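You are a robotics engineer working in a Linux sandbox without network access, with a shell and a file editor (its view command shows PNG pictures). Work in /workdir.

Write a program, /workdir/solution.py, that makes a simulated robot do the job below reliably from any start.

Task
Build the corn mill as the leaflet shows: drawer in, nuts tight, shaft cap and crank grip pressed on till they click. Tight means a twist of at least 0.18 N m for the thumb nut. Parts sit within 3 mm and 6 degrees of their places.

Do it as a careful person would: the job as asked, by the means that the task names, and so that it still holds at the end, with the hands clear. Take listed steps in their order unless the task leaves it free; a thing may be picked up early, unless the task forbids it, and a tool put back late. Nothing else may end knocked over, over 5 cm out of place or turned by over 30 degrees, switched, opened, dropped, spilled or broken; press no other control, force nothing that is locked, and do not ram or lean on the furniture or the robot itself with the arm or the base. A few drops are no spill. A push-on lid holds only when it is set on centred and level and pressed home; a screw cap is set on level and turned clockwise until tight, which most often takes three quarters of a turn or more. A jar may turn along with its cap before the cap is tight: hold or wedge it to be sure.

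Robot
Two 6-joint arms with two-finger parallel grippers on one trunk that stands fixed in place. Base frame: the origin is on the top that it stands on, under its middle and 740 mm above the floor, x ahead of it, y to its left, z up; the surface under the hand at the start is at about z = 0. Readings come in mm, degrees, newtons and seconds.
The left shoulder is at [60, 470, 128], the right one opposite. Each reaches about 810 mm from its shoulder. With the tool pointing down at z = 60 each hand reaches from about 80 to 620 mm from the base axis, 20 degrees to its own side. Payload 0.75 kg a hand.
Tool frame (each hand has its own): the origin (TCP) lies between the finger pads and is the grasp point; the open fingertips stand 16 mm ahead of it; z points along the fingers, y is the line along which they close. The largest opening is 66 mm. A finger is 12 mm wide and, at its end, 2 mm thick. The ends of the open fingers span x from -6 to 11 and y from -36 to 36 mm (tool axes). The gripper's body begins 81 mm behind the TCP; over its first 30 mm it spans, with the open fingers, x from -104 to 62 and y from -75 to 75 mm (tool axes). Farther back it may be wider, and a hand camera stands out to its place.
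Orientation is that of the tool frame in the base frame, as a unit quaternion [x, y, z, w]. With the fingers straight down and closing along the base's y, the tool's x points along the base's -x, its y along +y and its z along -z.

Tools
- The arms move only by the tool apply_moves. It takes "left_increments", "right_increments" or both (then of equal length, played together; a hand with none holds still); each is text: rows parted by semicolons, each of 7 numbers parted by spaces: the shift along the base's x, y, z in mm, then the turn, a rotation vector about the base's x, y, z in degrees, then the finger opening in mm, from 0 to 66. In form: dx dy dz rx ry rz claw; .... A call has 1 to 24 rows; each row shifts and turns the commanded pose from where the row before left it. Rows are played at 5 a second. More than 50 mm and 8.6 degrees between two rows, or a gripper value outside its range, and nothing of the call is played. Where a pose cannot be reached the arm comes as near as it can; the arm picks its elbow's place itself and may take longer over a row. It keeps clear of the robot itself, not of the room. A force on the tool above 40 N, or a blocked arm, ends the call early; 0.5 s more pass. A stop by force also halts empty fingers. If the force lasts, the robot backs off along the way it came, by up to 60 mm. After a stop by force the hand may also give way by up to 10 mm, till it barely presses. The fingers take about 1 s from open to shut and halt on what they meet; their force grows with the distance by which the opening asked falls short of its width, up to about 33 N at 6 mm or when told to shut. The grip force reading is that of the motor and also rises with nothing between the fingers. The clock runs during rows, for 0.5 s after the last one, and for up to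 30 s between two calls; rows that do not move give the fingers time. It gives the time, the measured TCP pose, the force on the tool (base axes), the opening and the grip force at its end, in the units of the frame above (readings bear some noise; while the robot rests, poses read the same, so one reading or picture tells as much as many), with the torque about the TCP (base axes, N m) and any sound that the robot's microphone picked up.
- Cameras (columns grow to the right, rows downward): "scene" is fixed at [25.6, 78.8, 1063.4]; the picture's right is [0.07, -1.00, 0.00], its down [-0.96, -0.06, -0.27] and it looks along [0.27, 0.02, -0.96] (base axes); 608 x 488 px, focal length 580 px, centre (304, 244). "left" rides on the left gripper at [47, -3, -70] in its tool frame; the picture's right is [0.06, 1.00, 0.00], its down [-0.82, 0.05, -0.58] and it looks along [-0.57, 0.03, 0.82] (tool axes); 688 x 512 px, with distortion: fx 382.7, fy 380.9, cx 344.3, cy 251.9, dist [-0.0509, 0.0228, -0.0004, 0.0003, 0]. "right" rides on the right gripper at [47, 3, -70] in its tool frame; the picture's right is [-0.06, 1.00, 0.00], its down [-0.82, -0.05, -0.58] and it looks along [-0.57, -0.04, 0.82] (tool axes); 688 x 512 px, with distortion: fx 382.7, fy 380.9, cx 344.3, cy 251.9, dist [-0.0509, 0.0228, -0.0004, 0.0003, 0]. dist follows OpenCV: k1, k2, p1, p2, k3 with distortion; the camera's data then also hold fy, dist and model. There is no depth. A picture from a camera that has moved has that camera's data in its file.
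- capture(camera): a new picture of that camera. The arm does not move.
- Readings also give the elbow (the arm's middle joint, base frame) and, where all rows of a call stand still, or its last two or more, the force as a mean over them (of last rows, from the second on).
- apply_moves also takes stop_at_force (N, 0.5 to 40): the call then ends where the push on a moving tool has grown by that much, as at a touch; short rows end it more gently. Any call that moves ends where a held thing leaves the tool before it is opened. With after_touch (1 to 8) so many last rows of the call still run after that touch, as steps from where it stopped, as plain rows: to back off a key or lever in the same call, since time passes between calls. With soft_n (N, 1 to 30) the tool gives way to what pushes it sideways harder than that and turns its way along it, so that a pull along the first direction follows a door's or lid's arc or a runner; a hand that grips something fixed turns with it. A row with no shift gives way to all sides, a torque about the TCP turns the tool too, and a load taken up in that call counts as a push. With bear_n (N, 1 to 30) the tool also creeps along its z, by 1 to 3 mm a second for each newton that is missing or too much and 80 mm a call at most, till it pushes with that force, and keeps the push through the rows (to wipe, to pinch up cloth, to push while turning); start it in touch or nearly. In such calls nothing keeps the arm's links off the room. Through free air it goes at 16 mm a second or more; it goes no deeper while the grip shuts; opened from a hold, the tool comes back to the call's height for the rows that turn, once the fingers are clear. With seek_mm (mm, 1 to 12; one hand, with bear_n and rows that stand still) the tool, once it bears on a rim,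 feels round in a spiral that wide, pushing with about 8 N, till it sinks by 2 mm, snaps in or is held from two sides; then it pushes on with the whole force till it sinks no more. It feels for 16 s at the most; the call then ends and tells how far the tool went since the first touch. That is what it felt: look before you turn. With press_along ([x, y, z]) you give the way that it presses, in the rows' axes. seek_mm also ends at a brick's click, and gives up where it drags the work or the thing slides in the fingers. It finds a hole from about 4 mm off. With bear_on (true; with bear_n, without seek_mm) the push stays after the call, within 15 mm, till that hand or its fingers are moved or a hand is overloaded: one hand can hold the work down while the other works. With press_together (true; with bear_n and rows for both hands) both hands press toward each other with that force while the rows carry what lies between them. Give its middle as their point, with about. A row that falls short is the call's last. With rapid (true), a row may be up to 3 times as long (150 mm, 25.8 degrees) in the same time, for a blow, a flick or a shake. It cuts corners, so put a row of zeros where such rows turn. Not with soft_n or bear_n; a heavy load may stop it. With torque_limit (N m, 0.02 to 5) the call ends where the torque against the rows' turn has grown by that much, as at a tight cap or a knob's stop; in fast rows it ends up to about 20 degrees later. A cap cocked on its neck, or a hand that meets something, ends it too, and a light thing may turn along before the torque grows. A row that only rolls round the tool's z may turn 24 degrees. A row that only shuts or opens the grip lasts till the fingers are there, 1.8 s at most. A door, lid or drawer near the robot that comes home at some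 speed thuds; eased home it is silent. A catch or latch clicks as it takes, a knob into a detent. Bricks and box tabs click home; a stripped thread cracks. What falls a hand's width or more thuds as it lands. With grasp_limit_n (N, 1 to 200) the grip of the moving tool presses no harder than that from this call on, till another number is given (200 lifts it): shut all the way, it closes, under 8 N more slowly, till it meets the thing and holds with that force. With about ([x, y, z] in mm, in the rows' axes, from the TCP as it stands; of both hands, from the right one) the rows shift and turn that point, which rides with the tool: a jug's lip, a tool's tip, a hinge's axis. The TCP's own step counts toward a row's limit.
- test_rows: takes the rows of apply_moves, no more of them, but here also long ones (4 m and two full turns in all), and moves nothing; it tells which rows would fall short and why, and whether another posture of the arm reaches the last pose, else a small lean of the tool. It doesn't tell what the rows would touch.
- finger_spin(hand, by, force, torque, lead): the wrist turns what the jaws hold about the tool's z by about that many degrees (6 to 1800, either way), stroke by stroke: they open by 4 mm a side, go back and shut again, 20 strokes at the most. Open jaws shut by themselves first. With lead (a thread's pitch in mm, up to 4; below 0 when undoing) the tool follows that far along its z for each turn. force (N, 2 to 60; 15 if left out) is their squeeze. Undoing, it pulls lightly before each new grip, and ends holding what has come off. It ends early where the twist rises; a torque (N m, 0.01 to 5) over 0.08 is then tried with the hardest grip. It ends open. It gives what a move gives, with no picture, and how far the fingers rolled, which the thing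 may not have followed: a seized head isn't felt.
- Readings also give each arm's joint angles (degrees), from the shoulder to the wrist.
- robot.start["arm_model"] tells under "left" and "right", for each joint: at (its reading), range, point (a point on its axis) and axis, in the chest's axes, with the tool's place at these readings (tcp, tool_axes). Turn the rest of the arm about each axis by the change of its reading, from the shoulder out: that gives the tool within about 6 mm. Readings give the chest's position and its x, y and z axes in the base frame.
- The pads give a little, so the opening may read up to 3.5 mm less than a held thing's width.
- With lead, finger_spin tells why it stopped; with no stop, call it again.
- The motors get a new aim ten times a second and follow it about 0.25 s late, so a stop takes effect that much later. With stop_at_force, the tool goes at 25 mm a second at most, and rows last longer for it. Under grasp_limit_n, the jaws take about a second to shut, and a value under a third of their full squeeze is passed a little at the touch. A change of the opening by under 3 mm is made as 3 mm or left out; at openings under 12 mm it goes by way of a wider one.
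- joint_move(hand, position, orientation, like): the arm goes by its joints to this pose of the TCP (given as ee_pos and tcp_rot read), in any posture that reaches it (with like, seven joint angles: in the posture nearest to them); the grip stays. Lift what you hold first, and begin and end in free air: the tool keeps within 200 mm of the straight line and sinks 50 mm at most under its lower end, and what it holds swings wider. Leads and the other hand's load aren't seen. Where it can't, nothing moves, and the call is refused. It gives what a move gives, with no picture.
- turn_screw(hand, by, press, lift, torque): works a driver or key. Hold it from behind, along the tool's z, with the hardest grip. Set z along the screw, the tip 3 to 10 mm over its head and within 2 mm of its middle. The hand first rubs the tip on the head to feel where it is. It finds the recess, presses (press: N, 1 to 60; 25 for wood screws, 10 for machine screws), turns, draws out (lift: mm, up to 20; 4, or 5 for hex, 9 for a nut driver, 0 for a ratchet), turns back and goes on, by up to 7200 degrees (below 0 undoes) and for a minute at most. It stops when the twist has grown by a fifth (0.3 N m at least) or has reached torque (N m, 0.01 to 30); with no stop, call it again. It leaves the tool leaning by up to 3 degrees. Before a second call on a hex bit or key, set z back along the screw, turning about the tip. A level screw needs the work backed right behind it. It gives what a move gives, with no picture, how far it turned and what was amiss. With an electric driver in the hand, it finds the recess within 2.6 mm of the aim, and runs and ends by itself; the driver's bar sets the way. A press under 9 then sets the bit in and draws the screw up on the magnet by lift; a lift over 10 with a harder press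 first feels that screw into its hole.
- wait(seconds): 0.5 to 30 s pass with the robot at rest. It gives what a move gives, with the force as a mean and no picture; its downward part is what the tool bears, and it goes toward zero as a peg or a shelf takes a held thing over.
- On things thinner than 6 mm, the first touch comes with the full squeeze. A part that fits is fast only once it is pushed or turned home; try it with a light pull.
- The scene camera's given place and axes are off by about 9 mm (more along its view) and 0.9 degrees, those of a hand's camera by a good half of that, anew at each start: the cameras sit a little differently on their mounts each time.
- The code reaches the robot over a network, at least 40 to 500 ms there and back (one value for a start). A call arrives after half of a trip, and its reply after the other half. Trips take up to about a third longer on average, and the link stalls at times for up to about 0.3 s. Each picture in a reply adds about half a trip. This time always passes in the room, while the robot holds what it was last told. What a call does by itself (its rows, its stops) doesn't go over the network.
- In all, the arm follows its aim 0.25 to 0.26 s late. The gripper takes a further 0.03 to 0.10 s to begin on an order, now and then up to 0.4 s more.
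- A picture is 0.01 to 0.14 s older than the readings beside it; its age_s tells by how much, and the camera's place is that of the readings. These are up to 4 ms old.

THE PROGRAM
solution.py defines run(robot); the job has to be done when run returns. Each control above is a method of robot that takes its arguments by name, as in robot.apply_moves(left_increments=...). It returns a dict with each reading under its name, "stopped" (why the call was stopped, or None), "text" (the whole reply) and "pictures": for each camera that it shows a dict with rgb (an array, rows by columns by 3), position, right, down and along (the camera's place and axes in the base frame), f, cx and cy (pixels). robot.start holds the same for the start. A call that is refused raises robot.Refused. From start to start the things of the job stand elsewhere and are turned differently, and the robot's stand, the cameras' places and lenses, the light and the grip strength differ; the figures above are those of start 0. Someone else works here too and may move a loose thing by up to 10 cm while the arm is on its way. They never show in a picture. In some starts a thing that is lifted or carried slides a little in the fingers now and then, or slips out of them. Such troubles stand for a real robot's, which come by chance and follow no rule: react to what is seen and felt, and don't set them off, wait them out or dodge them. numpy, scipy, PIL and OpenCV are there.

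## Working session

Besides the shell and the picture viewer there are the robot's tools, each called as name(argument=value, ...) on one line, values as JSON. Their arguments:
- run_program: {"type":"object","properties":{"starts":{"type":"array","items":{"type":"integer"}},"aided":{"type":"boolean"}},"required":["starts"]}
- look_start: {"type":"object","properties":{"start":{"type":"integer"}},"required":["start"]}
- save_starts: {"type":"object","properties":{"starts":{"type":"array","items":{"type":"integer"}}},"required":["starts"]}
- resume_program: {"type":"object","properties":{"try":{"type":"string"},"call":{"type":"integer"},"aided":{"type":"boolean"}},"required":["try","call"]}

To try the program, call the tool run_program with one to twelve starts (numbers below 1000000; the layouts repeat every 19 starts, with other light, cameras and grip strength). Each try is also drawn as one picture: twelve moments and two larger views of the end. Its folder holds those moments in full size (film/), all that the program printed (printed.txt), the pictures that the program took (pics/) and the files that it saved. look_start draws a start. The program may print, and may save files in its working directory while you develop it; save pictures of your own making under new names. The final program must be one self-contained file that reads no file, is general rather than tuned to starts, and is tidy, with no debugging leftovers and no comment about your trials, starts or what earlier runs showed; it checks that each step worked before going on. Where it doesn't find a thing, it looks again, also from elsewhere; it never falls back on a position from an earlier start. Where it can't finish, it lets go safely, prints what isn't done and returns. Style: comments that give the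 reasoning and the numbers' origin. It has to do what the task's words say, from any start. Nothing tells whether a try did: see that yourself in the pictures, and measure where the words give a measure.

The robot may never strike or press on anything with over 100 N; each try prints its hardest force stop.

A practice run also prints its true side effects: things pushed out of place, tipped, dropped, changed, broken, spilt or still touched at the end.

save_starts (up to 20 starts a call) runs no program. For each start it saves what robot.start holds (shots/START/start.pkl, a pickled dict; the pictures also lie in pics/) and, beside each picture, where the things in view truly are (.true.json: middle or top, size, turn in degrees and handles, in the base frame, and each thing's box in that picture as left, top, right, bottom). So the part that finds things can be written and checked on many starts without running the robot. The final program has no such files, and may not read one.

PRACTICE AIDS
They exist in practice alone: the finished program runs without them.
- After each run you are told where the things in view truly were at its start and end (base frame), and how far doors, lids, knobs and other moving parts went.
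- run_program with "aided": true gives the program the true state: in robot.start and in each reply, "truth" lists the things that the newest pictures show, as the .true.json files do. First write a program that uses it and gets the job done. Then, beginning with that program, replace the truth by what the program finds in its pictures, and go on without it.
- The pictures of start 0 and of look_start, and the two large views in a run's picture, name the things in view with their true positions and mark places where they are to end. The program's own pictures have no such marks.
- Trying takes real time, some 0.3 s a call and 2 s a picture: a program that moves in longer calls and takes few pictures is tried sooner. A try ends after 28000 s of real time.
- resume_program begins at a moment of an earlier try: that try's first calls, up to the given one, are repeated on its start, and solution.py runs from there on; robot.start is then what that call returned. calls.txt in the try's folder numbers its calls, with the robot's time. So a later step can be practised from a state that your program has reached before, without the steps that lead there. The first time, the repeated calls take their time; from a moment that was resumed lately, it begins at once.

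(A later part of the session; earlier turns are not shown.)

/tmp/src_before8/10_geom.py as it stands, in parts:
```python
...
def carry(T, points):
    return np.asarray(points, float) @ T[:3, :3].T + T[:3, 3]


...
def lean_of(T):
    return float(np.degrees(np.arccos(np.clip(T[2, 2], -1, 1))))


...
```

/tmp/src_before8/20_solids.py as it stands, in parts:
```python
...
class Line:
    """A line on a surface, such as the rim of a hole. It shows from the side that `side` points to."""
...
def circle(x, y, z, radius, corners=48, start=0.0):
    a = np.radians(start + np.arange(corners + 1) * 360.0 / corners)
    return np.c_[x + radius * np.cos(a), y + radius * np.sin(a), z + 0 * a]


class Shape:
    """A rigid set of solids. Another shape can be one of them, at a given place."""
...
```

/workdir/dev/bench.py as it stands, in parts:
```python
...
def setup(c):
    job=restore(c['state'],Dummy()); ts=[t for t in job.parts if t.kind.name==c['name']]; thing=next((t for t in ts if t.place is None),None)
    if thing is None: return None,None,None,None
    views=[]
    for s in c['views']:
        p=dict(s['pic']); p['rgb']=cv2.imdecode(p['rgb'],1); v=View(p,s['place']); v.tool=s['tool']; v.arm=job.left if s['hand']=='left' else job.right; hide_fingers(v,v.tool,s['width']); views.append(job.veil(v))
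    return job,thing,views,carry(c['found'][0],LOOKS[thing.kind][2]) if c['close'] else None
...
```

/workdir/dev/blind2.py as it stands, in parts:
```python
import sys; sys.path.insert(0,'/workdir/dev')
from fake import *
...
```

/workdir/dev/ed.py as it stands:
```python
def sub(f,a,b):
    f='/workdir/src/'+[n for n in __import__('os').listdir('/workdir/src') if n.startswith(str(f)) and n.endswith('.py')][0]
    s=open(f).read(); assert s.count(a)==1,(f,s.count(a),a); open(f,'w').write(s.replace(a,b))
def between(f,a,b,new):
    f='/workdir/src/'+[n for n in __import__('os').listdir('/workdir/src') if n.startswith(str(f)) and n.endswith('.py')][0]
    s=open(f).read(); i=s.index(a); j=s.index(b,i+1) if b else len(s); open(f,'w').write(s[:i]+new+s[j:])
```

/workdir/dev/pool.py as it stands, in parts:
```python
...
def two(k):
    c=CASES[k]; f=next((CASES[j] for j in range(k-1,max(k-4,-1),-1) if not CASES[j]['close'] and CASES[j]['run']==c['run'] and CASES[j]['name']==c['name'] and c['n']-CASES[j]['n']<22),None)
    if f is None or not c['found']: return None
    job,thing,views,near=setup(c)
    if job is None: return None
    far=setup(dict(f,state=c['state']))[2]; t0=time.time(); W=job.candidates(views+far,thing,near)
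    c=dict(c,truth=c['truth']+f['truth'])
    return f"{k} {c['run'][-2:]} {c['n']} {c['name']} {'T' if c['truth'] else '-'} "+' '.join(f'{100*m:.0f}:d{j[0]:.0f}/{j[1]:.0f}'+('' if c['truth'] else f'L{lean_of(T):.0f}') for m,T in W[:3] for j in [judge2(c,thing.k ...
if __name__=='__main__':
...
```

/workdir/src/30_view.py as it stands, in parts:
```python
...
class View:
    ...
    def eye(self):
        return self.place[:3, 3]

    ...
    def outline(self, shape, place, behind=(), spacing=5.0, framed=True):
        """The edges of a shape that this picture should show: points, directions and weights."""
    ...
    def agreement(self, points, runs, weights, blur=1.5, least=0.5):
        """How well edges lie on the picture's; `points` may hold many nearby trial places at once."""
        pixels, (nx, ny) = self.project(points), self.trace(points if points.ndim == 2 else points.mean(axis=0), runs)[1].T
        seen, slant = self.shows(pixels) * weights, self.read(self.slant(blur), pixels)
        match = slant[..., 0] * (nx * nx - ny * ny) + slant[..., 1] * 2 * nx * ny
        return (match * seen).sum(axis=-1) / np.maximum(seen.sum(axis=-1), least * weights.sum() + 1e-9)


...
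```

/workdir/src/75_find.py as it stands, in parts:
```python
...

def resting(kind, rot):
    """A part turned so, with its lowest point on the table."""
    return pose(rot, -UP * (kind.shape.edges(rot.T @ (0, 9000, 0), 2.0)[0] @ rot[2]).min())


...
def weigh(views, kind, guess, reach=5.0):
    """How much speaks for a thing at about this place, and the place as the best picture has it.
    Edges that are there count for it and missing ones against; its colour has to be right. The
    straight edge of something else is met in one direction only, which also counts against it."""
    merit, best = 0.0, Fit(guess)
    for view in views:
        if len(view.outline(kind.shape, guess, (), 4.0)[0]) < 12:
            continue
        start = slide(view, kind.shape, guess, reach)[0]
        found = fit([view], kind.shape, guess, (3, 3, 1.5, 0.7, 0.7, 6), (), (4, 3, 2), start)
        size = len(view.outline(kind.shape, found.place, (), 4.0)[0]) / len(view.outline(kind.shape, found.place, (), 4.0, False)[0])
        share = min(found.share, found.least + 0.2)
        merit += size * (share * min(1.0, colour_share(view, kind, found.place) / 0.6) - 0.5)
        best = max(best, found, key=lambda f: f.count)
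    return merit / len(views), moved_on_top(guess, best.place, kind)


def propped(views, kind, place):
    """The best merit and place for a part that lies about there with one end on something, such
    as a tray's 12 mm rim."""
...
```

View /tmp/a.png

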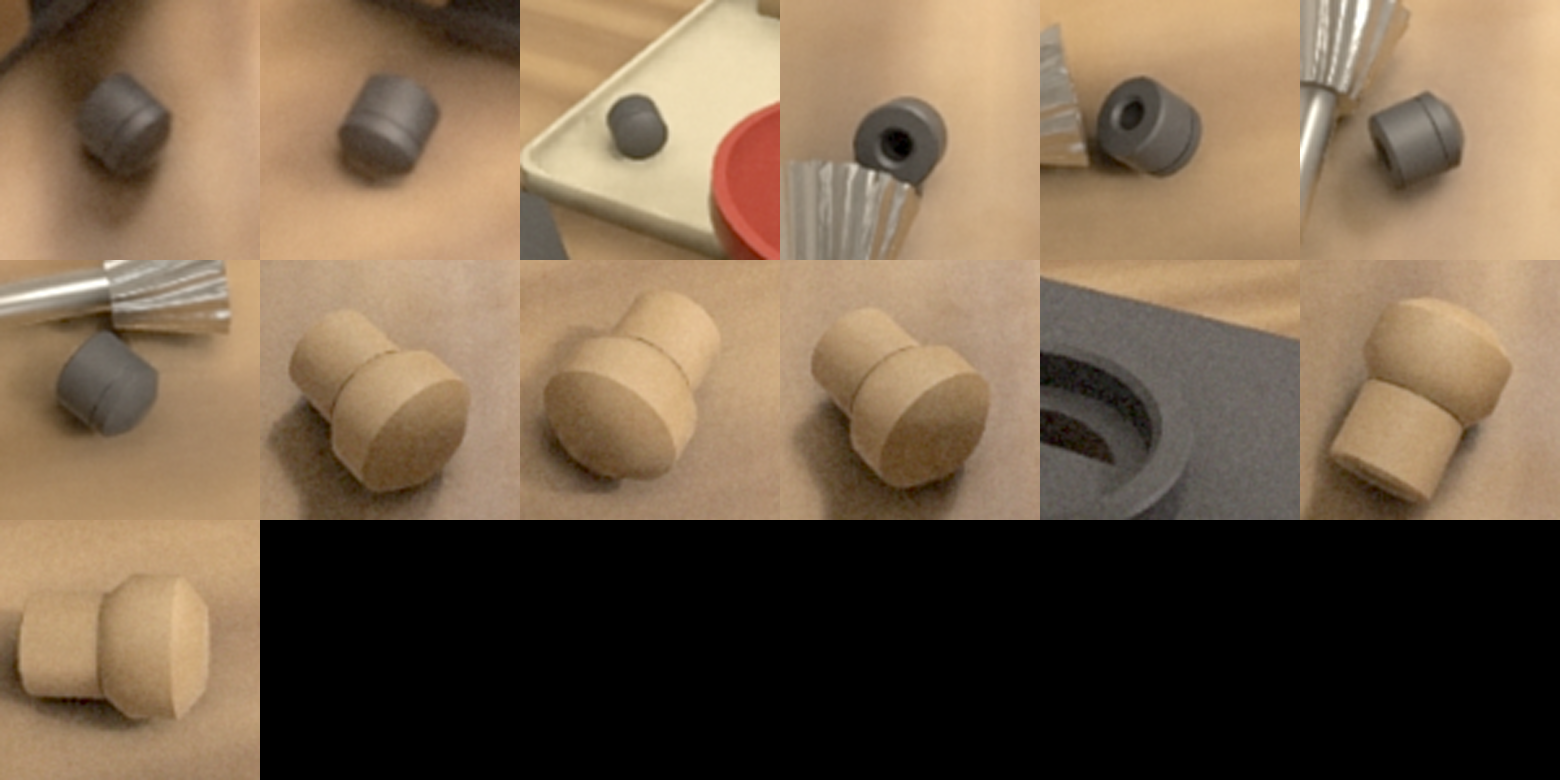

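```bash
cd /workdir; sed -n '44,57p' src/30_view.py; cat > /tmp/e.py <<'E'
import sys; sys.path.insert(0,'/workdir/dev')
from ed import *
sub(75,'''

def resting(kind, rot):''','''
# A stubby part has much the same outline either way up. Then circles (height, radius) tell: the
# spring's coils, the nut's boss and the holes in the undersides.
TELLTALES = {kind: Shape([kind.shape.at(np.eye(4), 0.0)] + [Line(circle(0, 0, z, r)) for z, r in circles]) for kind, circles in (
    (SPRING, [(z, 7.9) for z in range(3, 12, 2)]), (NUT, [(-0.1, 7.4)]), (CAP, [(-0.1, 3.7)]), (GRIP, [(-0.1, 4.6)]))}


def resting(kind, rot):''')
sub(75,'''        share = min(found.share, found.least + 0.2)
''','''        share = min(found.share, found.least + 0.2)
        if kind in TELLTALES:
            points, runs, weights = view.outline(TELLTALES[kind], found.place, (), 2.0)
            if len(points) > 12:
                a=view.agreement(carry(found.place, points), runs @ found.place[:3, :3].T, weights, 0.8)
                LOGT.append((round(lean_of(guess)),round(float(a),2)))
                share += 0.4 * (a - 0.2)
''')
sub(75,'def resting(kind, rot):','LOGT=[]\ndef resting(kind, rot):')
E
python3 /tmp/e.py; cd dev; sed -i 's/    c=dict(c,truth=c\[.truth.\]+f\[.truth.\])/&\n    ex=[]\n    for m,T in W[:3]: LOGT.clear(); weigh(views+far,thing.kind,T); ex.append([a for l,a in LOGT])/; s/ {time.time()-t0:.0f}s"/ {ex}"/' pool.py; OMP_NUM_THREADS=1 B=/workdir/dev/bench28.pkl python3 pool.py spring "thumb nut" "shaft cap" "crank grip"; OMP_NUM_THREADS=1 python3 pool.py spring "thumb nut" "shaft cap" | grep " T "
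```

```text
        return (u >= margin) & (u < w - margin) & (v >= margin) & (v < h - margin) & ~self.read(self.hidden, pixels)

    def slant(self, blur):
        """Per pixel, the direction of the edge there (as cosine and sine of twice its angle), of
        length 1 at a clear edge whatever the light, and near 0 in grain and soft shadow."""
        if blur not in self.slants:
            log = cv2.GaussianBlur(np.log(self.rgb + 14), (0, 0), 0.9)
            gx, gy = (cv2.Scharr(log, cv2.CV_32F, *d, scale=1 / 32) for d in ((1, 0), (0, 1)))
            power = (gx * gx + gy * gy).sum(axis=2) + 0.055 ** 2
            both = np.dstack([(gx * gx - gy * gy).sum(axis=2), (2 * gx * gy).sum(axis=2)]) / power[..., None]
            self.slants[blur] = cv2.GaussianBlur(both, (0, 0), blur) if blur else both
        return self.slants[blur]

21 49 1369 crank grip T -21:d278/-50 -21:d232/-50 -22:d270/-50 tilt [140, 140] [[], [], []]
23 49 1382 crank grip T -2:d2/0 -5:d3/2 -18:d5/-140 tilt [140, 140] [[], [], []]
25 49 1394 crank grip T 5:d4/1 4:d3/0 2:d4/1 tilt [140, 140] [[], [], []]
27 49 1407 crank grip T -4:d2/0 -5:d3/1 -11:d5/-140 tilt [140, 140] [[], [], []]
118 53 1417 crank grip T 31:d6/10 -11:d13/60 -13:d13/60 tilt [80, 80] [[], [], []]
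120 53 1452 crank grip T 29:d5/0 -17:d11/180 -19:d5/90 tilt [0, 0] [[], [], []]
19 49 1287 shaft cap T 50:d6/0 48:d8/180 22:d9/90 tilt [0, 0] [[], [], []]
50 51 227 spring - 39:d999/0L0 13:d999/0L90 12:d999/0L90 tilt [] [[0.42, 0.41, 0.2, 0.4], [], []]
100 53 314 spring - 31:d999/0L0 9:d999/0L90 7:d999/0L90 tilt [] [[0.31, 0.4, 0.3, 0.16], [], []]
130 54 339 spring - 28:d999/0L0 15:d999/0L90 9:d999/0L90 tilt [] [[0.35, 0.36, 0.26, 0.2], [], []]
3 49 197 spring T 26:d5/3 20:d1/0 -1:d3/80 tilt [0, 0] [[0.34, 0.35, 0.18, 0.16], [0.36, 0.3, 0.2, 0.19], []]
29 50 173 spring T 40:d6/0 10:d6/90 7:d6/90 tilt [0, 0] [[0.26, 0.28, 0.29, 0.45], [], [0.03]]
48 51 194 spring T 21:d1/-9 18:d2/-90 15:d3/-86 tilt [90, 90] [[], [0.35, 0.18, 0.37, 0.27], [0.35, 0.14, 0.34, 0.21]]
52 51 251 spring T 43:d3/0 15:d2/90 9:d4/90 tilt [180, 180] [[0.46, 0.45, 0.22, 0.29], [-0.01], [0.14, -0.14]]
72 52 200 spring T 24:d5/0 9:d5/90 7:d4/90 tilt [0, 0] [[0.34, 0.6, 0.3], [], []]
96 53 236 spring T 10:d7/-80 3:d4/-0 1:d12/-0 tilt [90, 90] [[0.69, 0.14, 0.68, 0.05], [], []]
98 53 273 spring T 14:d5/-0 10:d6/-6 -3:d8/-90 tilt [90, 90] [[0.39, 0.1, 0.34, 0.01], [0.39, 0.19, 0.31, -0.01], [0.76, 0.1, 0.58, -0.18]]
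124 54 249 spring T 32:d5/0 22:d6/90 16:d6/90 tilt [0, 0] [[0.46, 0.22, 0.14, 0.26], [], []]
126 54 259 spring T 36:d5/0 11:d5/90 7:d6/90 tilt [0, 0] [[0.47, 0.2, 0.33, 0.23], [], []]
128 54 309 spring T 16:d7/-0 14:d7/-3 6:d7/-2 tilt [90, 90] [[0.29, 0.1], [], [0.32, 0.28, 0.13]]
62 51 802 thumb nut T 31:d3/0 14:d5/180 -3:d5/90 tilt [0, 0] [[], [], [0.78]]
88 52 777 thumb nut T 22:d4/0 20:d6/-180 -3:d7/-90 tilt [90, 180] [[], [], [0.49]]
90 52 789 thumb nut T 19:d4/0 17:d5/-2 16:d4/-180 tilt [90, 180] [[], [], []]
92 52 800 thumb nut T 8:d6/-180 5:d5/0 3:d5/-1 tilt [90, 180] [[], [], []]
114 53 1042 thumb nut T 33:d5/0 12:d6/-180 3:d12/-90 tilt [180, 0] [[], [], []]multiprocessing.pool.RemoteTraceback: 
"""
Traceback (most recent call last):
  File "/workdir/dev/pool.py", line 15, in two
    far=setup(dict(f,state=c['state']))[2]; t0=time.time(); W=job.candidates(views+far,thing,near)
                                                              ~~~~~~~~~~~~~~^^^^^^^^^^^^^^^^^^^^^^
  File "/workdir/src/75_find.py", line 227, in candidates
    kind, known = thing.kind, self.blocks(*self.trays, *self.pegs, *(t for t in self.parts if t.place is None))
                                                        ^^^^^^^^^
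AttributeError: 'Job' object has no attribute 'pegs'
"""

The above exception was the direct cause of the following exception:

Traceback (most recent call last):
  File "/workdir/dev/pool.py", line 22, in <module>
    with mp.Pool(2) as p: print('\n'.join(sorted((r for r in p.map(two,ks,1) if r),key=lambda r:r.split()[3:5])))
                                                             ~~~~~^^^^^^^^^^
AttributeError: 'Job' object has no attribute 'pegs'
```

```bash
cd /workdir; grep -n "class Line" -A22 src/20_solids.py; grep -n "^def circle" -A5 src/*.py;  grep -n "class Shape" -A32 src/20_solids.py
```

```text
119:class Line:
120-    """A line on a surface, such as the rim of a hole. It shows from the side that `side` points to."""
121-
122-    def __init__(self, points, side=UP, weight=1.0):
123-        self.points, self.side, self.weight = np.array(points, float), np.array(side, float), weight
124-
125-    def edges(self, eye, step):
126-        runs = np.diff(self.points, axis=0)
127-        far = np.r_[0, np.cumsum(np.linalg.norm(runs, axis=1))]
128-        s = spread(far[-1], step, 12) * far[-1]
129-        k = np.searchsorted(far, s) - 1
130-        p = self.points[k] + unit(runs[k]) * (s - far[k])[:, None]
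131-        return p, unit(runs[k]), self.weight * ((eye - p) @ self.side > 0)
132-
133-    def blocks(self, points, rays):
134-        return np.zeros(len(points), bool)
135-
136-
137-def circle(x, y, z, radius, corners=48, start=0.0):
138-    a = np.radians(start + np.arange(corners + 1) * 360.0 / corners)
139-    return np.c_[x + radius * np.cos(a), y + radius * np.sin(a), z + 0 * a]
140-
141-
src/20_solids.py:137:def circle(x, y, z, radius, corners=48, start=0.0):
src/20_solids.py-138-    a = np.radians(start + np.arange(corners + 1) * 360.0 / corners)
src/20_solids.py-139-    return np.c_[x + radius * np.cos(a), y + radius * np.sin(a), z + 0 * a]
src/20_solids.py-140-
src/20_solids.py-141-
src/20_solids.py-142-class Shape:
142:class Shape:
143-    """A rigid set of solids. Another shape can be one of them, at a given place."""
144-
145-    def __init__(self, solids, place=None, weight=1.0, hides=True):
146-        self.solids, self.weight, self.hides = list(solids), weight, hides
147-        self.place = np.eye(4) if place is None else place
148-
149-    def at(self, place, weight=1.0):
150-        return Shape([self], place, weight)
151-
152-    def edges(self, eye, step):
153-        eye = carry(inverse(self.place), eye)
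154-        p, t, w = (np.concatenate(part) for part in zip(*(s.edges(eye, step) for s in self.solids)))
155-        return carry(self.place, p), t @ self.place[:3, :3].T, w * self.weight
156-
157-    def blocks(self, points, rays):
158-        points, rays = carry(inverse(self.place), points), rays @ self.place[:3, :3]
159-        return np.any([s.blocks(points, rays) for s in self.solids], axis=0) & self.hides
160-
```

```bash
cd /workdir; cat > /tmp/e.py <<'E'
import sys; sys.path.insert(0,'/workdir/dev')
from ed import *
between(75,'TELLTALES = ','\n\n\nLOGT','''TELLTALES = {kind: Shape([kind.shape.at(np.eye(4), 0.0)] + [Line(circle(0, 0, z, r), side) for z, r in circles for side in (UP, -UP)])
             for kind, circles in ((SPRING, [(z, 7.9) for z in range(3, 12, 2)]), (NUT, [(-0.1, 7.4)]), (CAP, [(-0.1, 3.7)]), (GRIP, [(-0.1, 4.6)]))}''')
sub(75,'if len(points) > 12:\n                a=','if len(points) > 10:\n                a=')
E
python3 /tmp/e.py; cd dev; sed -i "s/    job=restore(c\['state'\],Dummy()); ts/    job=restore(c['state'],Dummy()); job.pegs=getattr(job,'pegs',[]); ts/" bench.py; OMP_NUM_THREADS=1 B=/workdir/dev/bench28.pkl python3 pool.py spring "thumb nut" "shaft cap" "crank grip"; OMP_NUM_THREADS=1 python3 pool.py spring "thumb nut" "shaft cap" "crank grip"| grep " T "
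```

```text
21 49 1369 crank grip T -21:d232/-50 -23:d278/-50 -24:d230/-45 tilt [140, 140] [[], [-0.02, 0.01], []]
23 49 1382 crank grip T 10:d2/0 7:d3/2 -18:d5/-140 tilt [140, 140] [[0.73, 0.93, 0.59], [0.82, 0.78, 0.54], []]
25 49 1394 crank grip T 24:d3/0 8:d2/0 -18:d8/-50 tilt [140, 140] [[0.7, 0.92, 0.91, 0.93], [0.34, 0.89, 0.63, 0.93], [0.22]]
27 49 1407 crank grip T 5:d2/0 5:d3/1 -11:d5/-140 tilt [140, 140] [[0.74, 0.91], [0.77, 0.92], []]
118 53 1417 crank grip T 36:d6/10 -15:d13/60 -20:d11/-1 tilt [80, 80] [[0.22, 0.35, 0.3, 0.49], [0.16, 0.1, 0.07, 0.18], []]
120 53 1452 crank grip T 29:d5/0 -22:d11/180 -23:d5/90 tilt [0, 0] [[], [0.17, 0.01, 0.06, 0.02], [-0.03, 0.09, 0.08, 0.18]]
19 49 1287 shaft cap T 50:d6/0 44:d8/180 30:d7/90 tilt [0, 0] [[], [0.2, -0.05, 0.13, 0.0], [0.25, 0.57, 0.24, 0.75]]
50 51 227 spring - 39:d999/0L0 5:d999/0L90 4:d999/0L90 tilt [] [[0.42, 0.41, 0.2, 0.4], [-0.15, 0.06, -0.19, 0.07], [0.03, -0.07, 0.11, -0.09]]
100 53 314 spring - 31:d999/0L0 6:d999/0L90 -2:d999/0L90 tilt [] [[0.31, 0.4, 0.3, 0.16], [-0.11, 0.03, -0.09, 0.51], [-0.25, 0.0, -0.22, 0.26]]
130 54 339 spring - 28:d999/0L0 5:d999/0L90 1:d999/0L90 tilt [] [[0.35, 0.36, 0.26, 0.2], [-0.14, 0.0, -0.07, 0.07], [0.06, -0.02, 0.04, -0.03]]
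3 49 197 spring T 26:d5/3 20:d1/0 -7:d6/86 tilt [0, 0] [[0.34, 0.35, 0.18, 0.16], [0.36, 0.3, 0.2, 0.19], [-0.37, -0.04, 0.0, 0.19]]
29 50 173 spring T 40:d6/0 6:d6/90 3:d6/90 tilt [0, 0] [[0.26, 0.28, 0.29, 0.45], [0.01, 0.24, -0.0, 0.14], [-0.26, 0.16, -0.08, 0.3]]
48 51 194 spring T 22:d1/-9 18:d2/-90 15:d3/-86 tilt [90, 90] [[0.33, 0.24, 0.15, 0.17], [0.35, 0.18, 0.37, 0.27], [0.35, 0.14, 0.34, 0.21]]
52 51 251 spring T 43:d3/0 10:d2/90 7:d4/90 tilt [180, 180] [[0.46, 0.45, 0.22, 0.29], [-0.01, -0.17, 0.07, 0.05], [0.18, 0.1, 0.14, -0.14]]
72 52 200 spring T 24:d5/0 2:d5/90 -1:d4/90 tilt [0, 0] [[0.34, 0.6, 0.3], [0.06, -0.36, 0.16], [-0.13, -0.03, -0.23]]
96 53 236 spring T 10:d7/-80 0:d7/-90 -4:d4/-0 tilt [90, 90] [[0.69, 0.14, 0.68, 0.05], [0.44, 0.11, 0.7, 0.08], [0.11, 0.02, 0.08, -0.08]]
98 53 273 spring T 14:d5/-0 10:d6/-6 -3:d8/-90 tilt [90, 90] [[0.39, 0.1, 0.34, 0.01], [0.39, 0.19, 0.31, -0.01], [0.76, 0.1, 0.58, -0.18]]
124 54 249 spring T 32:d5/0 17:d6/90 13:d6/90 tilt [0, 0] [[0.46, 0.22, 0.14, 0.26], [0.26, -0.1, 0.13, -0.05], [0.08, 0.12, 0.11, 0.27]]
126 54 259 spring T 36:d5/0 6:d5/90 1:d5/90 tilt [0, 0] [[0.47, 0.2, 0.33, 0.23], [0.17, -0.01, 0.19, -0.05], [-0.25, 0.1, -0.08, 0.14]]
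128 54 309 spring T 11:d7/-0 4:d7/-3 1:d7/-2 tilt [90, 90] [[0.29, 0.1, 0.1, -0.14], [-0.19, -0.13, -0.0, 0.14], [0.32, 0.1, 0.13, -0.2]]
62 51 802 thumb nut T 31:d3/0 21:d5/180 4:d5/90 tilt [0, 0] [[], [0.33, 0.24, 0.48, 0.43], [0.41, 0.68, 0.31, 0.78]]
88 52 777 thumb nut T 32:d4/0 20:d6/-180 4:d7/-90 tilt [90, 180] [[0.5, 0.44, 0.65, 0.43], [], [0.48, 0.49, 0.37, 0.68]]
90 52 789 thumb nut T 27:d4/0 16:d4/-180 1:d11/-90 tilt [90, 180] [[0.48, 0.36, 0.36, 0.5], [], [0.59, 0.4, 0.35]]
92 52 800 thumb nut T 11:d5/0 9:d5/-1 8:d6/-180 tilt [90, 180] [[0.52, 0.38, 0.7], [0.52, 0.4, 0.69], []]
114 53 1042 thumb nut T 47:d5/0 12:d6/-180 11:d12/-90 tilt [180, 0] [[0.52, 0.46, 0.59, 0.61], [], [0.44, 0.37, 0.32, 0.25]]
17 45 481 crank grip T 34:d3/-0 0:d4/10 -5:d15/60 tilt [80, 80] [[], [], [0.08, 0.02, 0.06, 0.1]]
18 45 485 crank grip T -18:d323/60 -18:d322/-1 -18:d330/60 tilt [80, 80] [[0.04, 0.13], [], [0.0, -0.07]]
20 45 495 crank grip T 12:d3/-0 7:d3/-1 1:d11/-71 tilt [80, 80] [[], [], []]
22 45 530 crank grip T 29:d3/-0 9:d3/-1 -8:d23/10 tilt [80, 80] [[0.61, 0.68], [0.56, 0.7], [0.17, 0.13]]
24 45 569 crank grip T 26:d3/0 -19:d5/90 -23:d7/140 tilt [0, 0] [[], [0.3, -0.02, 0.13, 0.02], [0.04, 0.04, 0.12, 0.08]]
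74 46 354 crank grip T -7:d6/10 -7:d6/12 -9:d24/60 tilt [80, 80] [[0.43], [0.4], [0.11, -0.01]]
76 46 386 crank grip T 18:d1/0 12:d1/1 -16:d7/79 tilt [0, 0] [[], [], [0.82, 0.52, 0.39, 0.54]]
7 45 288 shaft cap T 50:d3/0 38:d3/180 24:d2/90 tilt [0, 0] [[], [0.09, -0.15, 0.0, -0.05], [0.12, 0.05, 0.28, 0.53]]
90 46 813 shaft cap T 15:d2/-0 9:d3/3 3:d3/46 tilt [90, 90] [[0.27, 0.15, 0.39], [0.13, 0.14, 0.31], [0.33, 0.22, 0.1]]
138 47 699 shaft cap T 31:d3/-0 22:d4/-0 21:d4/-0 tilt [90, 90] [[], [0.6, 0.68], [0.01, 0.33]]
140 47 730 shaft cap T 46:d3/-6 28:d5/-53 23:d3/-53 tilt [143, 143] [[0.38, 0.34, 0.37, 0.3], [0.74, 0.18, 0.41, 0.26], [0.1, 0.42]]
142 47 757 shaft cap T 44:d3/-0 19:d4/46 16:d7/-0 tilt [90, 90] [[0.51], [0.15, -0.14, -0.01, -0.03], []]
144 47 781 shaft cap T 48:d3/0 40:d4/180 24:d4/90 tilt [0, 0] [[], [0.17, -0.07, 0.03, 0.0], []]
9 45 314 spring T 24:d3/-7 13:d3/-0 11:d3/-90 tilt [90, 90] [[0.25, 0.4, 0.31, 0.32], [0.28, 0.42, 0.25, 0.33], [0.4, 0.05, 0.27, 0.24]]
13 45 379 spring T 17:d2/-90 16:d2/-10 13:d2/-0 tilt [90, 90] [[-0.02, 0.46, 0.4, 0.46], [0.11, 0.28, 0.05, 0.14], [0.15, 0.28, 0.08, 0.13]]
15 45 411 spring T 43:d3/0 9:d2/90 4:d3/90 tilt [180, 180] [[0.41, 0.45, 0.4, 0.45], [-0.2, 0.06, -0.11, 0.13], [0.04, -0.12, -0.01, -0.18]]
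86 46 721 spring T 17:d1/-0 11:d2/-11 10:d4/-0 tilt [90, 90] [[0.28, 0.4, 0.14, 0.14], [0.19, 0.24, 0.05, 0.07], [0.2, 0.37, 0.14, 0.09]]
88 46 747 spring T 39:d2/0 3:d4/90 3:d3/90 tilt [0, 0] [[0.45, 0.45, 0.52, 0.4], [-0.22, 0.2, -0.03, 0.14], [0.07, -0.01, 0.04, -0.12]]
122 47 326 spring T 27:d5/-9 14:d4/-90 14:d4/-0 tilt [90, 90] [[0.27, 0.28, 0.25, 0.26], [0.35, 0.28, 0.25, 0.53], [0.28, 0.28, 0.31, 0.27]]
124 47 361 spring T 40:d3/0 7:d4/90 5:d3/90 tilt [0, 0] [[0.41, 0.41, 0.44, 0.47], [-0.1, 0.03, -0.0, 0.15], [-0.34, 0.15, -0.07, 0.22]]
3 45 150 thumb nut T 41:d3/0 19:d4/180 -0:d7/90 tilt [0, 0] [[], [0.28, 0.21, 0.38, 0.4], [0.85, 0.32, 0.67, 0.29]]
80 46 519 thumb nut T 34:d2/0 5:d2/180 4:d8/90 tilt [0, 0] [[], [0.32, 0.26, 0.37, 0.2], [0.67, 0.35, 0.64, 0.28]]
```

```bash
cd /workdir && ls && wc -l src/* && cat src/00_head.txt && cat src/75_find.py
```

```text
dev
pics
runs
shots
solution.py
src
start0
     8 src/00_head.txt
    87 src/10_geom.py
   160 src/20_solids.py
   233 src/30_view.py
   101 src/40_parts.py
   212 src/50_arm.py
   107 src/55_room.py
   108 src/60_survey.py
   126 src/70_bench.py
   178 src/72_look.py
   308 src/75_find.py
   284 src/78_hands.py
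   137 src/79_stand.py
   429 src/80_job.py
    17 src/90_run.py
  2495 total
"""Builds the hand corn mill in the order of its leaflet.

The hand cameras find and measure all things by fitting the edges of solid models, whose sizes
were measured from pictures of the parts. The mill's body serves as a landmark on which each arm
learns the errors of its readings. The body is slid to where the left hand can work on it from
straight above; the right hand brings over the parts that the left one cannot reach. Each step is
checked by sight, touch or sound, and is begun anew when a part has slipped, fallen or been moved.
"""


# ---------------------------------------------------------------------------------------- finding

# Colours are ranges of a picture's tint.
RED = [[(0.65, 9), (-1.0, 0.3), (0, 9)], [(0.18, 0.65), (-0.19, 0.1), (4.4, 9)]]    # or pink with glare
BRASS = [(0.2, 0.65), (-9, -0.72), (3.8, 9)]
WOOD = [(0.24, 0.56), (-0.72, -0.33), (3.8, 9)]
BLACK = [(-0.1, 0.32), (-0.36, 0.1), (0, 4.62)]
STEEL = [(-0.05, 0.3), (-0.38, 0.05), (3.6, 5.3)]
SHINY = [(-0.05, 0.56), (-0.72, 0.05), (3.6, 5.3)]    # steel that may mirror the table
WHITE = [(-0.1, 0.24), (-0.33, 0.05), (4.6, 9)]
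CREAM = [(-0.05, 0.24), (-0.4, -0.15), (4.6, 9)]
# For each kind its colour, and a patch by which it is noticed: colour, middle and width. The most
# telling kinds come first, since what is found is not looked at again for the others.
LOOKS = {MILL: (BLACK, BLACK, (0, 0, DECK), 100), HOPPER: (RED, RED, (0, 0, 45), 70), DRAWER: (WOOD, BRASS, (0, -62, 25), 18),
         BRIDGE: (BLACK, BLACK, (0, 0, 8), 22), CRANK: (RED, RED, (0, 0, 10), 20), RING: (SHINY, STEEL, (0, 0, 25), 40),
         SHAFT: (SHINY, STEEL, (0, 0, 12), 20), PILLAR: (BRASS, BRASS, (0, 0, 40), 14), NUT: (BRASS, BRASS, (0, 0, 9), 22),
         GRIP: (WOOD, WOOD, (0, 0, 25), 24), COLLAR: (WHITE, WHITE, (0, 0, 13), 28), CAP: (BLACK, BLACK, (0, 0, 9), 15),
         SPRING: (SHINY, STEEL, (0, 0, 8), 14)}


# How else a part can come to rest after a fall: turned by so much about its x and then about y.
# The odd angles follow from the shapes, such as the shaft's cone.
ON_SIDE, ON_HEAD = (0, 90), (180, 0)
FALLEN = {SPRING: [ON_SIDE], RING: [ON_SIDE], PILLAR: [ON_SIDE], COLLAR: [ON_SIDE], SHAFT: [(0, 95.4)],
          NUT: [ON_SIDE, ON_HEAD], GRIP: [(0, 79.4), ON_SIDE, (0, 140.2), ON_HEAD], CAP: [ON_SIDE, (0, 136.5), ON_HEAD],
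          HOPPER: [(0, 75.1), ON_HEAD], BRIDGE: [(90, 0)], CRANK: [(180, -5.2), (90, 2.9), (-90, 2.9)], DRAWER: []}

# A stubby part has much the same outline either way up. Then circles (height, radius) tell: the
# spring's coils, the nut's boss and the holes in the undersides.
TELLTALES = {kind: Shape([kind.shape.at(np.eye(4), 0.0)] + [Line(circle(0, 0, z, r), side) for z, r in circles for side in (UP, -UP)])
             for kind, circles in ((SPRING, [(z, 7.9) for z in range(3, 12, 2)]), (NUT, [(-0.1, 7.4)]), (CAP, [(-0.1, 3.7)]), (GRIP, [(-0.1, 4.6)]))}


LOGT=[]
def resting(kind, rot):
    """A part turned so, with its lowest point on the table."""
    return pose(rot, -UP * (kind.shape.edges(rot.T @ (0, 9000, 0), 2.0)[0] @ rot[2]).min())


@functools.lru_cache(None)
def stances(kind, fallen):
    """A part's poses on a level top, so finely turned that its far end moves by 8 mm a step."""
    poses = []
    for roll, pitch in [(0, 0)] + (FALLEN[kind] if fallen else []):
        place = resting(kind, turn([0, pitch, 0]) @ turn([roll, 0, 0])) if roll or pitch else np.eye(4)
        far = np.linalg.norm(((skin(kind) - LOOKS[kind][2]) @ place[:3, :3].T)[:, :2], axis=1).max()
        yaws = [0] if kind.round and not pitch else np.arange(0, 360 if kind.round else kind.period, min(15, 460 / far))
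        poses += [upright(0, 0, 0, yaw) @ place for yaw in yaws]
    return poses


def scan(view, kind, shape, poses, floor, allowed, blur=1.5, most=6):
    """The places where a picture best shows a shape: its edges are tried, in each of the poses,
    wherever the kind's patch of colour may be."""
    whole, colour, patch, width = LOOKS[kind]
    step, hits, height = int(1.5 * blur + 0.5), [], np.inf
    edgy = cv2.dilate(np.linalg.norm(view.slant(blur), axis=2) * ~view.hidden, np.ones((3 * width, 3 * width))) > 0.25
    for stance in poses:
        mark = carry(stance, patch)
        if abs(mark[2] - height) > 1:
            # Lying, bright steel mirrors the room; standing, it mirrors the table.
            mask = view.coloured(SHINY if whole is SHINY and lean_of(stance) < 1 else colour) & ~view.hidden
            v, u = np.nonzero((edgy & (cv2.blur(mask.astype(np.float32), (int(1.2 * width),) * 2) > 0.35))[::step, ::step])
            if not len(u):
                continue
            height, pixels = mark[2], step * np.c_[u, v]
            spots = view.on_level(pixels, height + floor(view.on_level(pixels, height)))
            spots = spots[(np.linalg.norm(spots - view.eye, axis=1) < 560) & allowed(spots)]
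            cells = np.unique(np.floor(spots[:, :2] / 80), axis=0, return_inverse=True)[1].ravel()
        for cell in np.unique(cells):
            here = spots[cells == cell]
            middle = here.mean(axis=0)
            place = shifted(stance, middle - mark)
            points, runs, weights = view.outline(shape, place, (), 5 * blur, False)
            score = view.agreement(carry(place, points) + (here - middle)[:, None], runs @ place[:3, :3].T, weights, blur, 0.7)
            for _ in range(2):
                k = score.argmax()
                hits.append((score[k], shifted(stance, here[k] - mark)))
                score[np.linalg.norm(here - here[k], axis=1) < width] = -1
    return distinct([hit for hit in hits if hit[0] > 0.06], kind)[:most]


def distinct(hits, kind):
    """The hits by merit, without those that repeat a better one."""
    kept = []
    for merit, place in sorted(hits, key=lambda hit: -hit[0])[:60]:
        steps = (gap(place, other) for _, other in kept)
        if not any(np.linalg.norm(s[:3]) < 10 and np.linalg.norm(s[3:]) < 20 for s in steps):
            kept.append((merit, place))
    return kept


def weigh(views, kind, guess, reach=5.0):
    """How much speaks for a thing at about this place, and the place as the best picture has it.
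    Edges that are there count for it and missing ones against; its colour has to be right. The
    straight edge of something else is met in one direction only, which also counts against it."""
    merit, best = 0.0, Fit(guess)
    for view in views:
        if len(view.outline(kind.shape, guess, (), 4.0)[0]) < 12:
            continue
        start = slide(view, kind.shape, guess, reach)[0]
        found = fit([view], kind.shape, guess, (3, 3, 1.5, 0.7, 0.7, 6), (), (4, 3, 2), start)
        size = len(view.outline(kind.shape, found.place, (), 4.0)[0]) / len(view.outline(kind.shape, found.place, (), 4.0, False)[0])
        share = min(found.share, found.least + 0.2)
        if kind in TELLTALES:
            points, runs, weights = view.outline(TELLTALES[kind], found.place, (), 2.0)
            if len(points) > 10:
                a=view.agreement(carry(found.place, points), runs @ found.place[:3, :3].T, weights, 0.8)
                LOGT.append((round(lean_of(guess)),round(float(a),2)))
                share += 0.4 * (a - 0.2)
        merit += size * (share * min(1.0, colour_share(view, kind, found.place) / 0.6) - 0.5)
        best = max(best, found, key=lambda f: f.count)
    return merit / len(views), moved_on_top(guess, best.place, kind)


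def propped(views, kind, place):
    """The best merit and place for a part that lies about there with one end on something, such
    as a tray's 12 mm rim."""
    middle = carry(place, (0, 0, 0) if kind is DRAWER else skin(kind).mean(axis=0))
    fits = []
    for tilt in [np.zeros(3)] + [7 * heading(a) for a in range(0, 360, 90)]:
        start = nudged(place, np.r_[0, 0, 3, tilt], middle)
        doubt = doubt_at(place, pose(at=middle), (6, 6, 5), (8, 8, 8))
        fits.append(fit(views, kind.shape, place, doubt, (), (10, 8, 6, 4, 3), start))
    return weigh(views, kind, max(fits, key=lambda f: f.share).place)


def find_tray(views, side):
    """A tray's place on one side of the table: where a 300 x 220 mm window has the most cream
    within it and the most wood round it."""
    xs, ys = np.arange(60, 640, 4), side * np.arange(-60, 620, 4)
    points = grid(xs, ys) + 8 * UP
    cream, wood, seen = np.zeros((3, len(points)), np.float32)
    for view in views:
        pixels = view.project(points)
        shown = view.shows(pixels) & (unit(points - view.eye) @ view.place[:3, 2] > 0.6)
        cream += shown * view.read(view.coloured(CREAM), pixels)
        wood += shown * view.read(view.coloured(WOOD), pixels)
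        seen += shown
    cream, wood = ((a / np.maximum(seen, 1)).reshape(len(xs), len(ys)) for a in (cream, wood))
    window, best = grid(np.arange(-200, 201, 4), side * np.arange(-200, 201, 4)), (0.3, None)
    for yaw in np.arange(-90, 90, 1.5):
        out = table_room(window, Thing(TRAY, upright(0, 0, 0, yaw)).blocks()).reshape(101, 101)
        inside, around = (out < 0).astype(np.float32), (np.abs(out - 12) < 12).astype(np.float32)
        score = sum(cv2.filter2D(image, -1, kernel / inside.sum(), borderType=cv2.BORDER_CONSTANT)
                    for image, kernel in ((cream - wood, inside), (wood, around)))
        i, j = np.unravel_index(score.argmax(), score.shape)
        if score[i, j] > best[0]:
            best = (score[i, j], upright(xs[i], ys[j], 0, yaw))
    note("tray", side, best[0], best[1] is not None and np.r_[best[1][:2, 3], yaw_of(best[1])])
    return best[1]


def lettering(view, place):
    """How much more gold there is on the deck's front, over the opening, than on its back."""
    strips = [view.project(carry(place, grid(range(-30, 31), side * np.arange(42, 60)) + DECK * UP)) for side in (-1, 1)]
    if not all(view.shows(strip).mean() > 0.6 for strip in strips):
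        return 0.0
    gold = view.tint[..., 0] - view.tint[..., 1] > 0.62
    return np.subtract(*(view.read(gold, strip[view.shows(strip)]).mean() for strip in strips))


def sweep(near):
    """Points all over the table, by their distance from a first one."""
    points = grid(range(130, 440, 150), range(-520, 530, 210))
    return [near * np.array([1.0, 1.0, 0.0])] + sorted(points, key=lambda p: np.linalg.norm(p - near))


class Finder(Lookout):
    """Searches the table for things whose places are not known."""

    def nearer(self, point):
        """The hand that sees a point better; the left one, which does the fine work, is preferred."""
        return self.left if self.left.range_to(point) < max(560, self.right.range_to(point)) else self.right

    def spot_mill(self, view):
        """The mill's place in a picture, though maybe turned by half a turn; or None."""
        if view is None:
            return None
        body, deck = self.mill_shapes()
        hits = scan(view, MILL, deck, [upright(0, 0, 0, yaw) for yaw in range(0, 180, 6)],
                    lambda p: 0.0, lambda p: p[:, 0] > 60, 3.0, 3)
        best = Fit(None)
        for _, guess in hits:
            for yaw in (0, 180):
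                found = lock_on(view, body, deck, guess @ upright(0, 0, 0, yaw), (15, 15, 15, 4, 4, 6), 16)
                if found.count > 80 and found.share > best.share:
                    best = found
            if best.share > 0.8:
                break
        note("spot mill", best.share, best.count, view=view, items=[(body, best.place, ())] if best.count else [])
        return best.place if best.share > 0.62 else None

    def find_mill(self):
        """Find the body, tell its front from its back, and measure it with the left hand."""
        for point in sweep(np.array([330.0, 80, 0]) if self.mill.haunt is None else self.mill.haunt[:3] * (1, 1, 0)):
            arm = self.nearer(point)
            rough = self.spot_mill(self.look_at(arm, point, 0, 235 if self.mill.haunt is None else 280))
            for side in () if rough is None else (0, 45, -45):
                view = self.look_at(arm, rough[:3, 3] * (1, 1, 0) + 60 * UP, side, 215)
                place = self.spot_mill(view)
                if place is None:
                    continue
                # Parts on the deck hide the lettering; but by then the body can only have been nudged.
                covered = any(part.fitted and part.kind is not DRAWER for part in self.parts)
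                front = place[:3, 0] @ self.mill.rest[:3, 0] if covered else lettering(view, place)
                note("gold", front)
                if abs(front) > 0.1:
                    self.put_mill(levelled(place @ upright(0, 0, 0, 0 if front > 0 else 180), 0.0))
                    self.mark = None
                    if self.study_mill(self.left, (0, 45, -45), True):
                        return
                    self.lose_mill()
        raise Trouble("the mill's body is not to be seen")

    def veil(self, view):
        """Blank out in a picture all the things that are known already."""
        for thing in [self.mill] + self.parts:
            if thing.place is not None and thing is not view.arm.held:
                view.hidden |= view.cover(thing.kind.shape, thing.place)
        return view

    def candidates(self, views, thing, near=None):
        """The places, with their merit and the best first, where pictures may show a part."""
        kind, known = thing.kind, self.blocks(*self.trays, *self.pegs, *(t for t in self.parts if t.place is None))

        def free(points):
            close = True if near is None else np.linalg.norm((points - near)[:, :2], axis=1) < 30
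            return (table_room(points, known) > 0) & (np.abs(points[:, 0] - 290) < 330) & (np.abs(points[:, 1]) < 680) & close

        # Only a part that has been lost may have fallen over, and it is still likelier to stand.
        poses = stances(kind, thing.haunt is not None)
        hits = distinct([hit for view in views for hit in scan(view, kind, kind.shape, poses, self.floor, free, most=10)], kind)
        weighed = [weigh(views, kind, place) for _, place in hits[:6 if thing.haunt is None else 14]]
        weighed = sorted(((merit - (0.06 if kind is SPRING else 0.02) * (lean_of(place) > 20), place) for merit, place in weighed), key=lambda w: -w[0])
        if thing.haunt is not None and weighed and weighed[0][0] < 0.2:
            others = [propped(views, kind, place) for _, place in distinct(weighed, kind)[:3]]
            weighed = sorted(weighed + [(merit - 0.06, place) for merit, place in others], key=lambda w: -w[0])
        weighed = [w for w in weighed if room(carry(w[1], skin(kind)), known) > -8]
        note("detect " + kind.name, near is not None, *(np.r_[100 * m, T[:2, 3], lean_of(T)].astype(int).tolist() for m, T in weighed[:3]),
             view=views[0] if weighed and thing.haunt is not None else None, items=[(kind.shape, T, ()) for _, T in weighed[:1]])
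        return weighed

    def detect(self, views, thing):
        """Look for one part in some pictures of the same ground. What these leave in doubt, its
        being there or which way up it is, is settled with two more from close by."""
        kind, tried = thing.kind, []
        for merit, place in self.candidates(views, thing):
            point = carry(place, LOOKS[kind][2])
            if merit < -0.12 or len(tried) > 1:
                return
            if any(np.linalg.norm(point - other) < 25 for other in tried):
                continue
            tried.append(point)
            close = []
            if merit < 0.15 or thing.haunt is not None:
                arm = self.nearer(point)
                drop = next((drop for drop in (115, 135, 165) if self.view_of(arm, point, 0, drop) is not None), 190)
                close = [self.look_at(arm, point, side * np.sign(arm.shoulder[1]), drop) for side in (-25, 45)]
                close = [self.veil(view) for view in close if view is not None]
            if close:
                merit, place = next(iter(self.candidates(close + views, thing, point)), (-1.0, None))
            if merit > (-0.03 if close else 0.15):
                thing.place = place
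                for view in views:
                    view.hidden |= view.cover(kind.shape, place)
                return

    def detect_all(self, views, things):
        views = [self.veil(view) for view in views if view is not None]
        for thing in sorted(things, key=lambda t: list(LOOKS).index(t.kind)):
            if thing.place is None and views:
                self.detect(views, thing)

    def search(self, things, near):
        """Look round a point, and then ever farther from it, till these parts are found."""
        for point in sweep(near):
            if all(thing.place is not None for thing in things):
                return
            arm = self.nearer(point)
            self.detect_all([self.look_at(arm, point, side * np.sign(arm.shoulder[1])) for side in (0, 50)], things)
        missing = [thing.kind.name for thing in things if thing.place is None]
        if missing:
            raise Trouble("not found on the table: " + ", ".join(missing))

    def find_all(self):
        """Find the body, on which both arms learn their errors, then each side's tray and parts."""
        if self.mill.place is None:
            self.find_mill()
        if self.study_mill(self.right, (0, 35, -35), True) + self.study_mill(self.left, (0,)) < 3:
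            raise Trouble("the two hands do not agree on the mill's place")
        sides = {}
        for arm, tray in zip((self.right, self.left), self.trays):
            side = np.sign(arm.shoulder[1])
            first = [self.look_at(arm, np.array([330.0, y * side, 0]), 25 * side) for y in (200, 330)]
            rough = find_tray([view for view in first if view is not None], side)
            if rough is None:
                raise Trouble(f"no tray is seen before the {arm.hand} hand")
            views = [self.look_at(arm, rough[:3, 3] + (x, 0, 0), turn * side) for x, turn in ((40, 0), (20, 50), (-120, 0))]
            sides[arm] = [view for view in views if view is not None]
            found = find_tray([view for view in first + views if view is not None], side)
            tray.place = rough if found is None else found
        for views in sides.values():
            self.detect_all(views, self.parts)
        self.search(self.parts, self.trays[1].at - (170, 0, 0))
        self.pegs = [Thing(PEG, part.place) for part in self.parts if part.kind is PILLAR]
```

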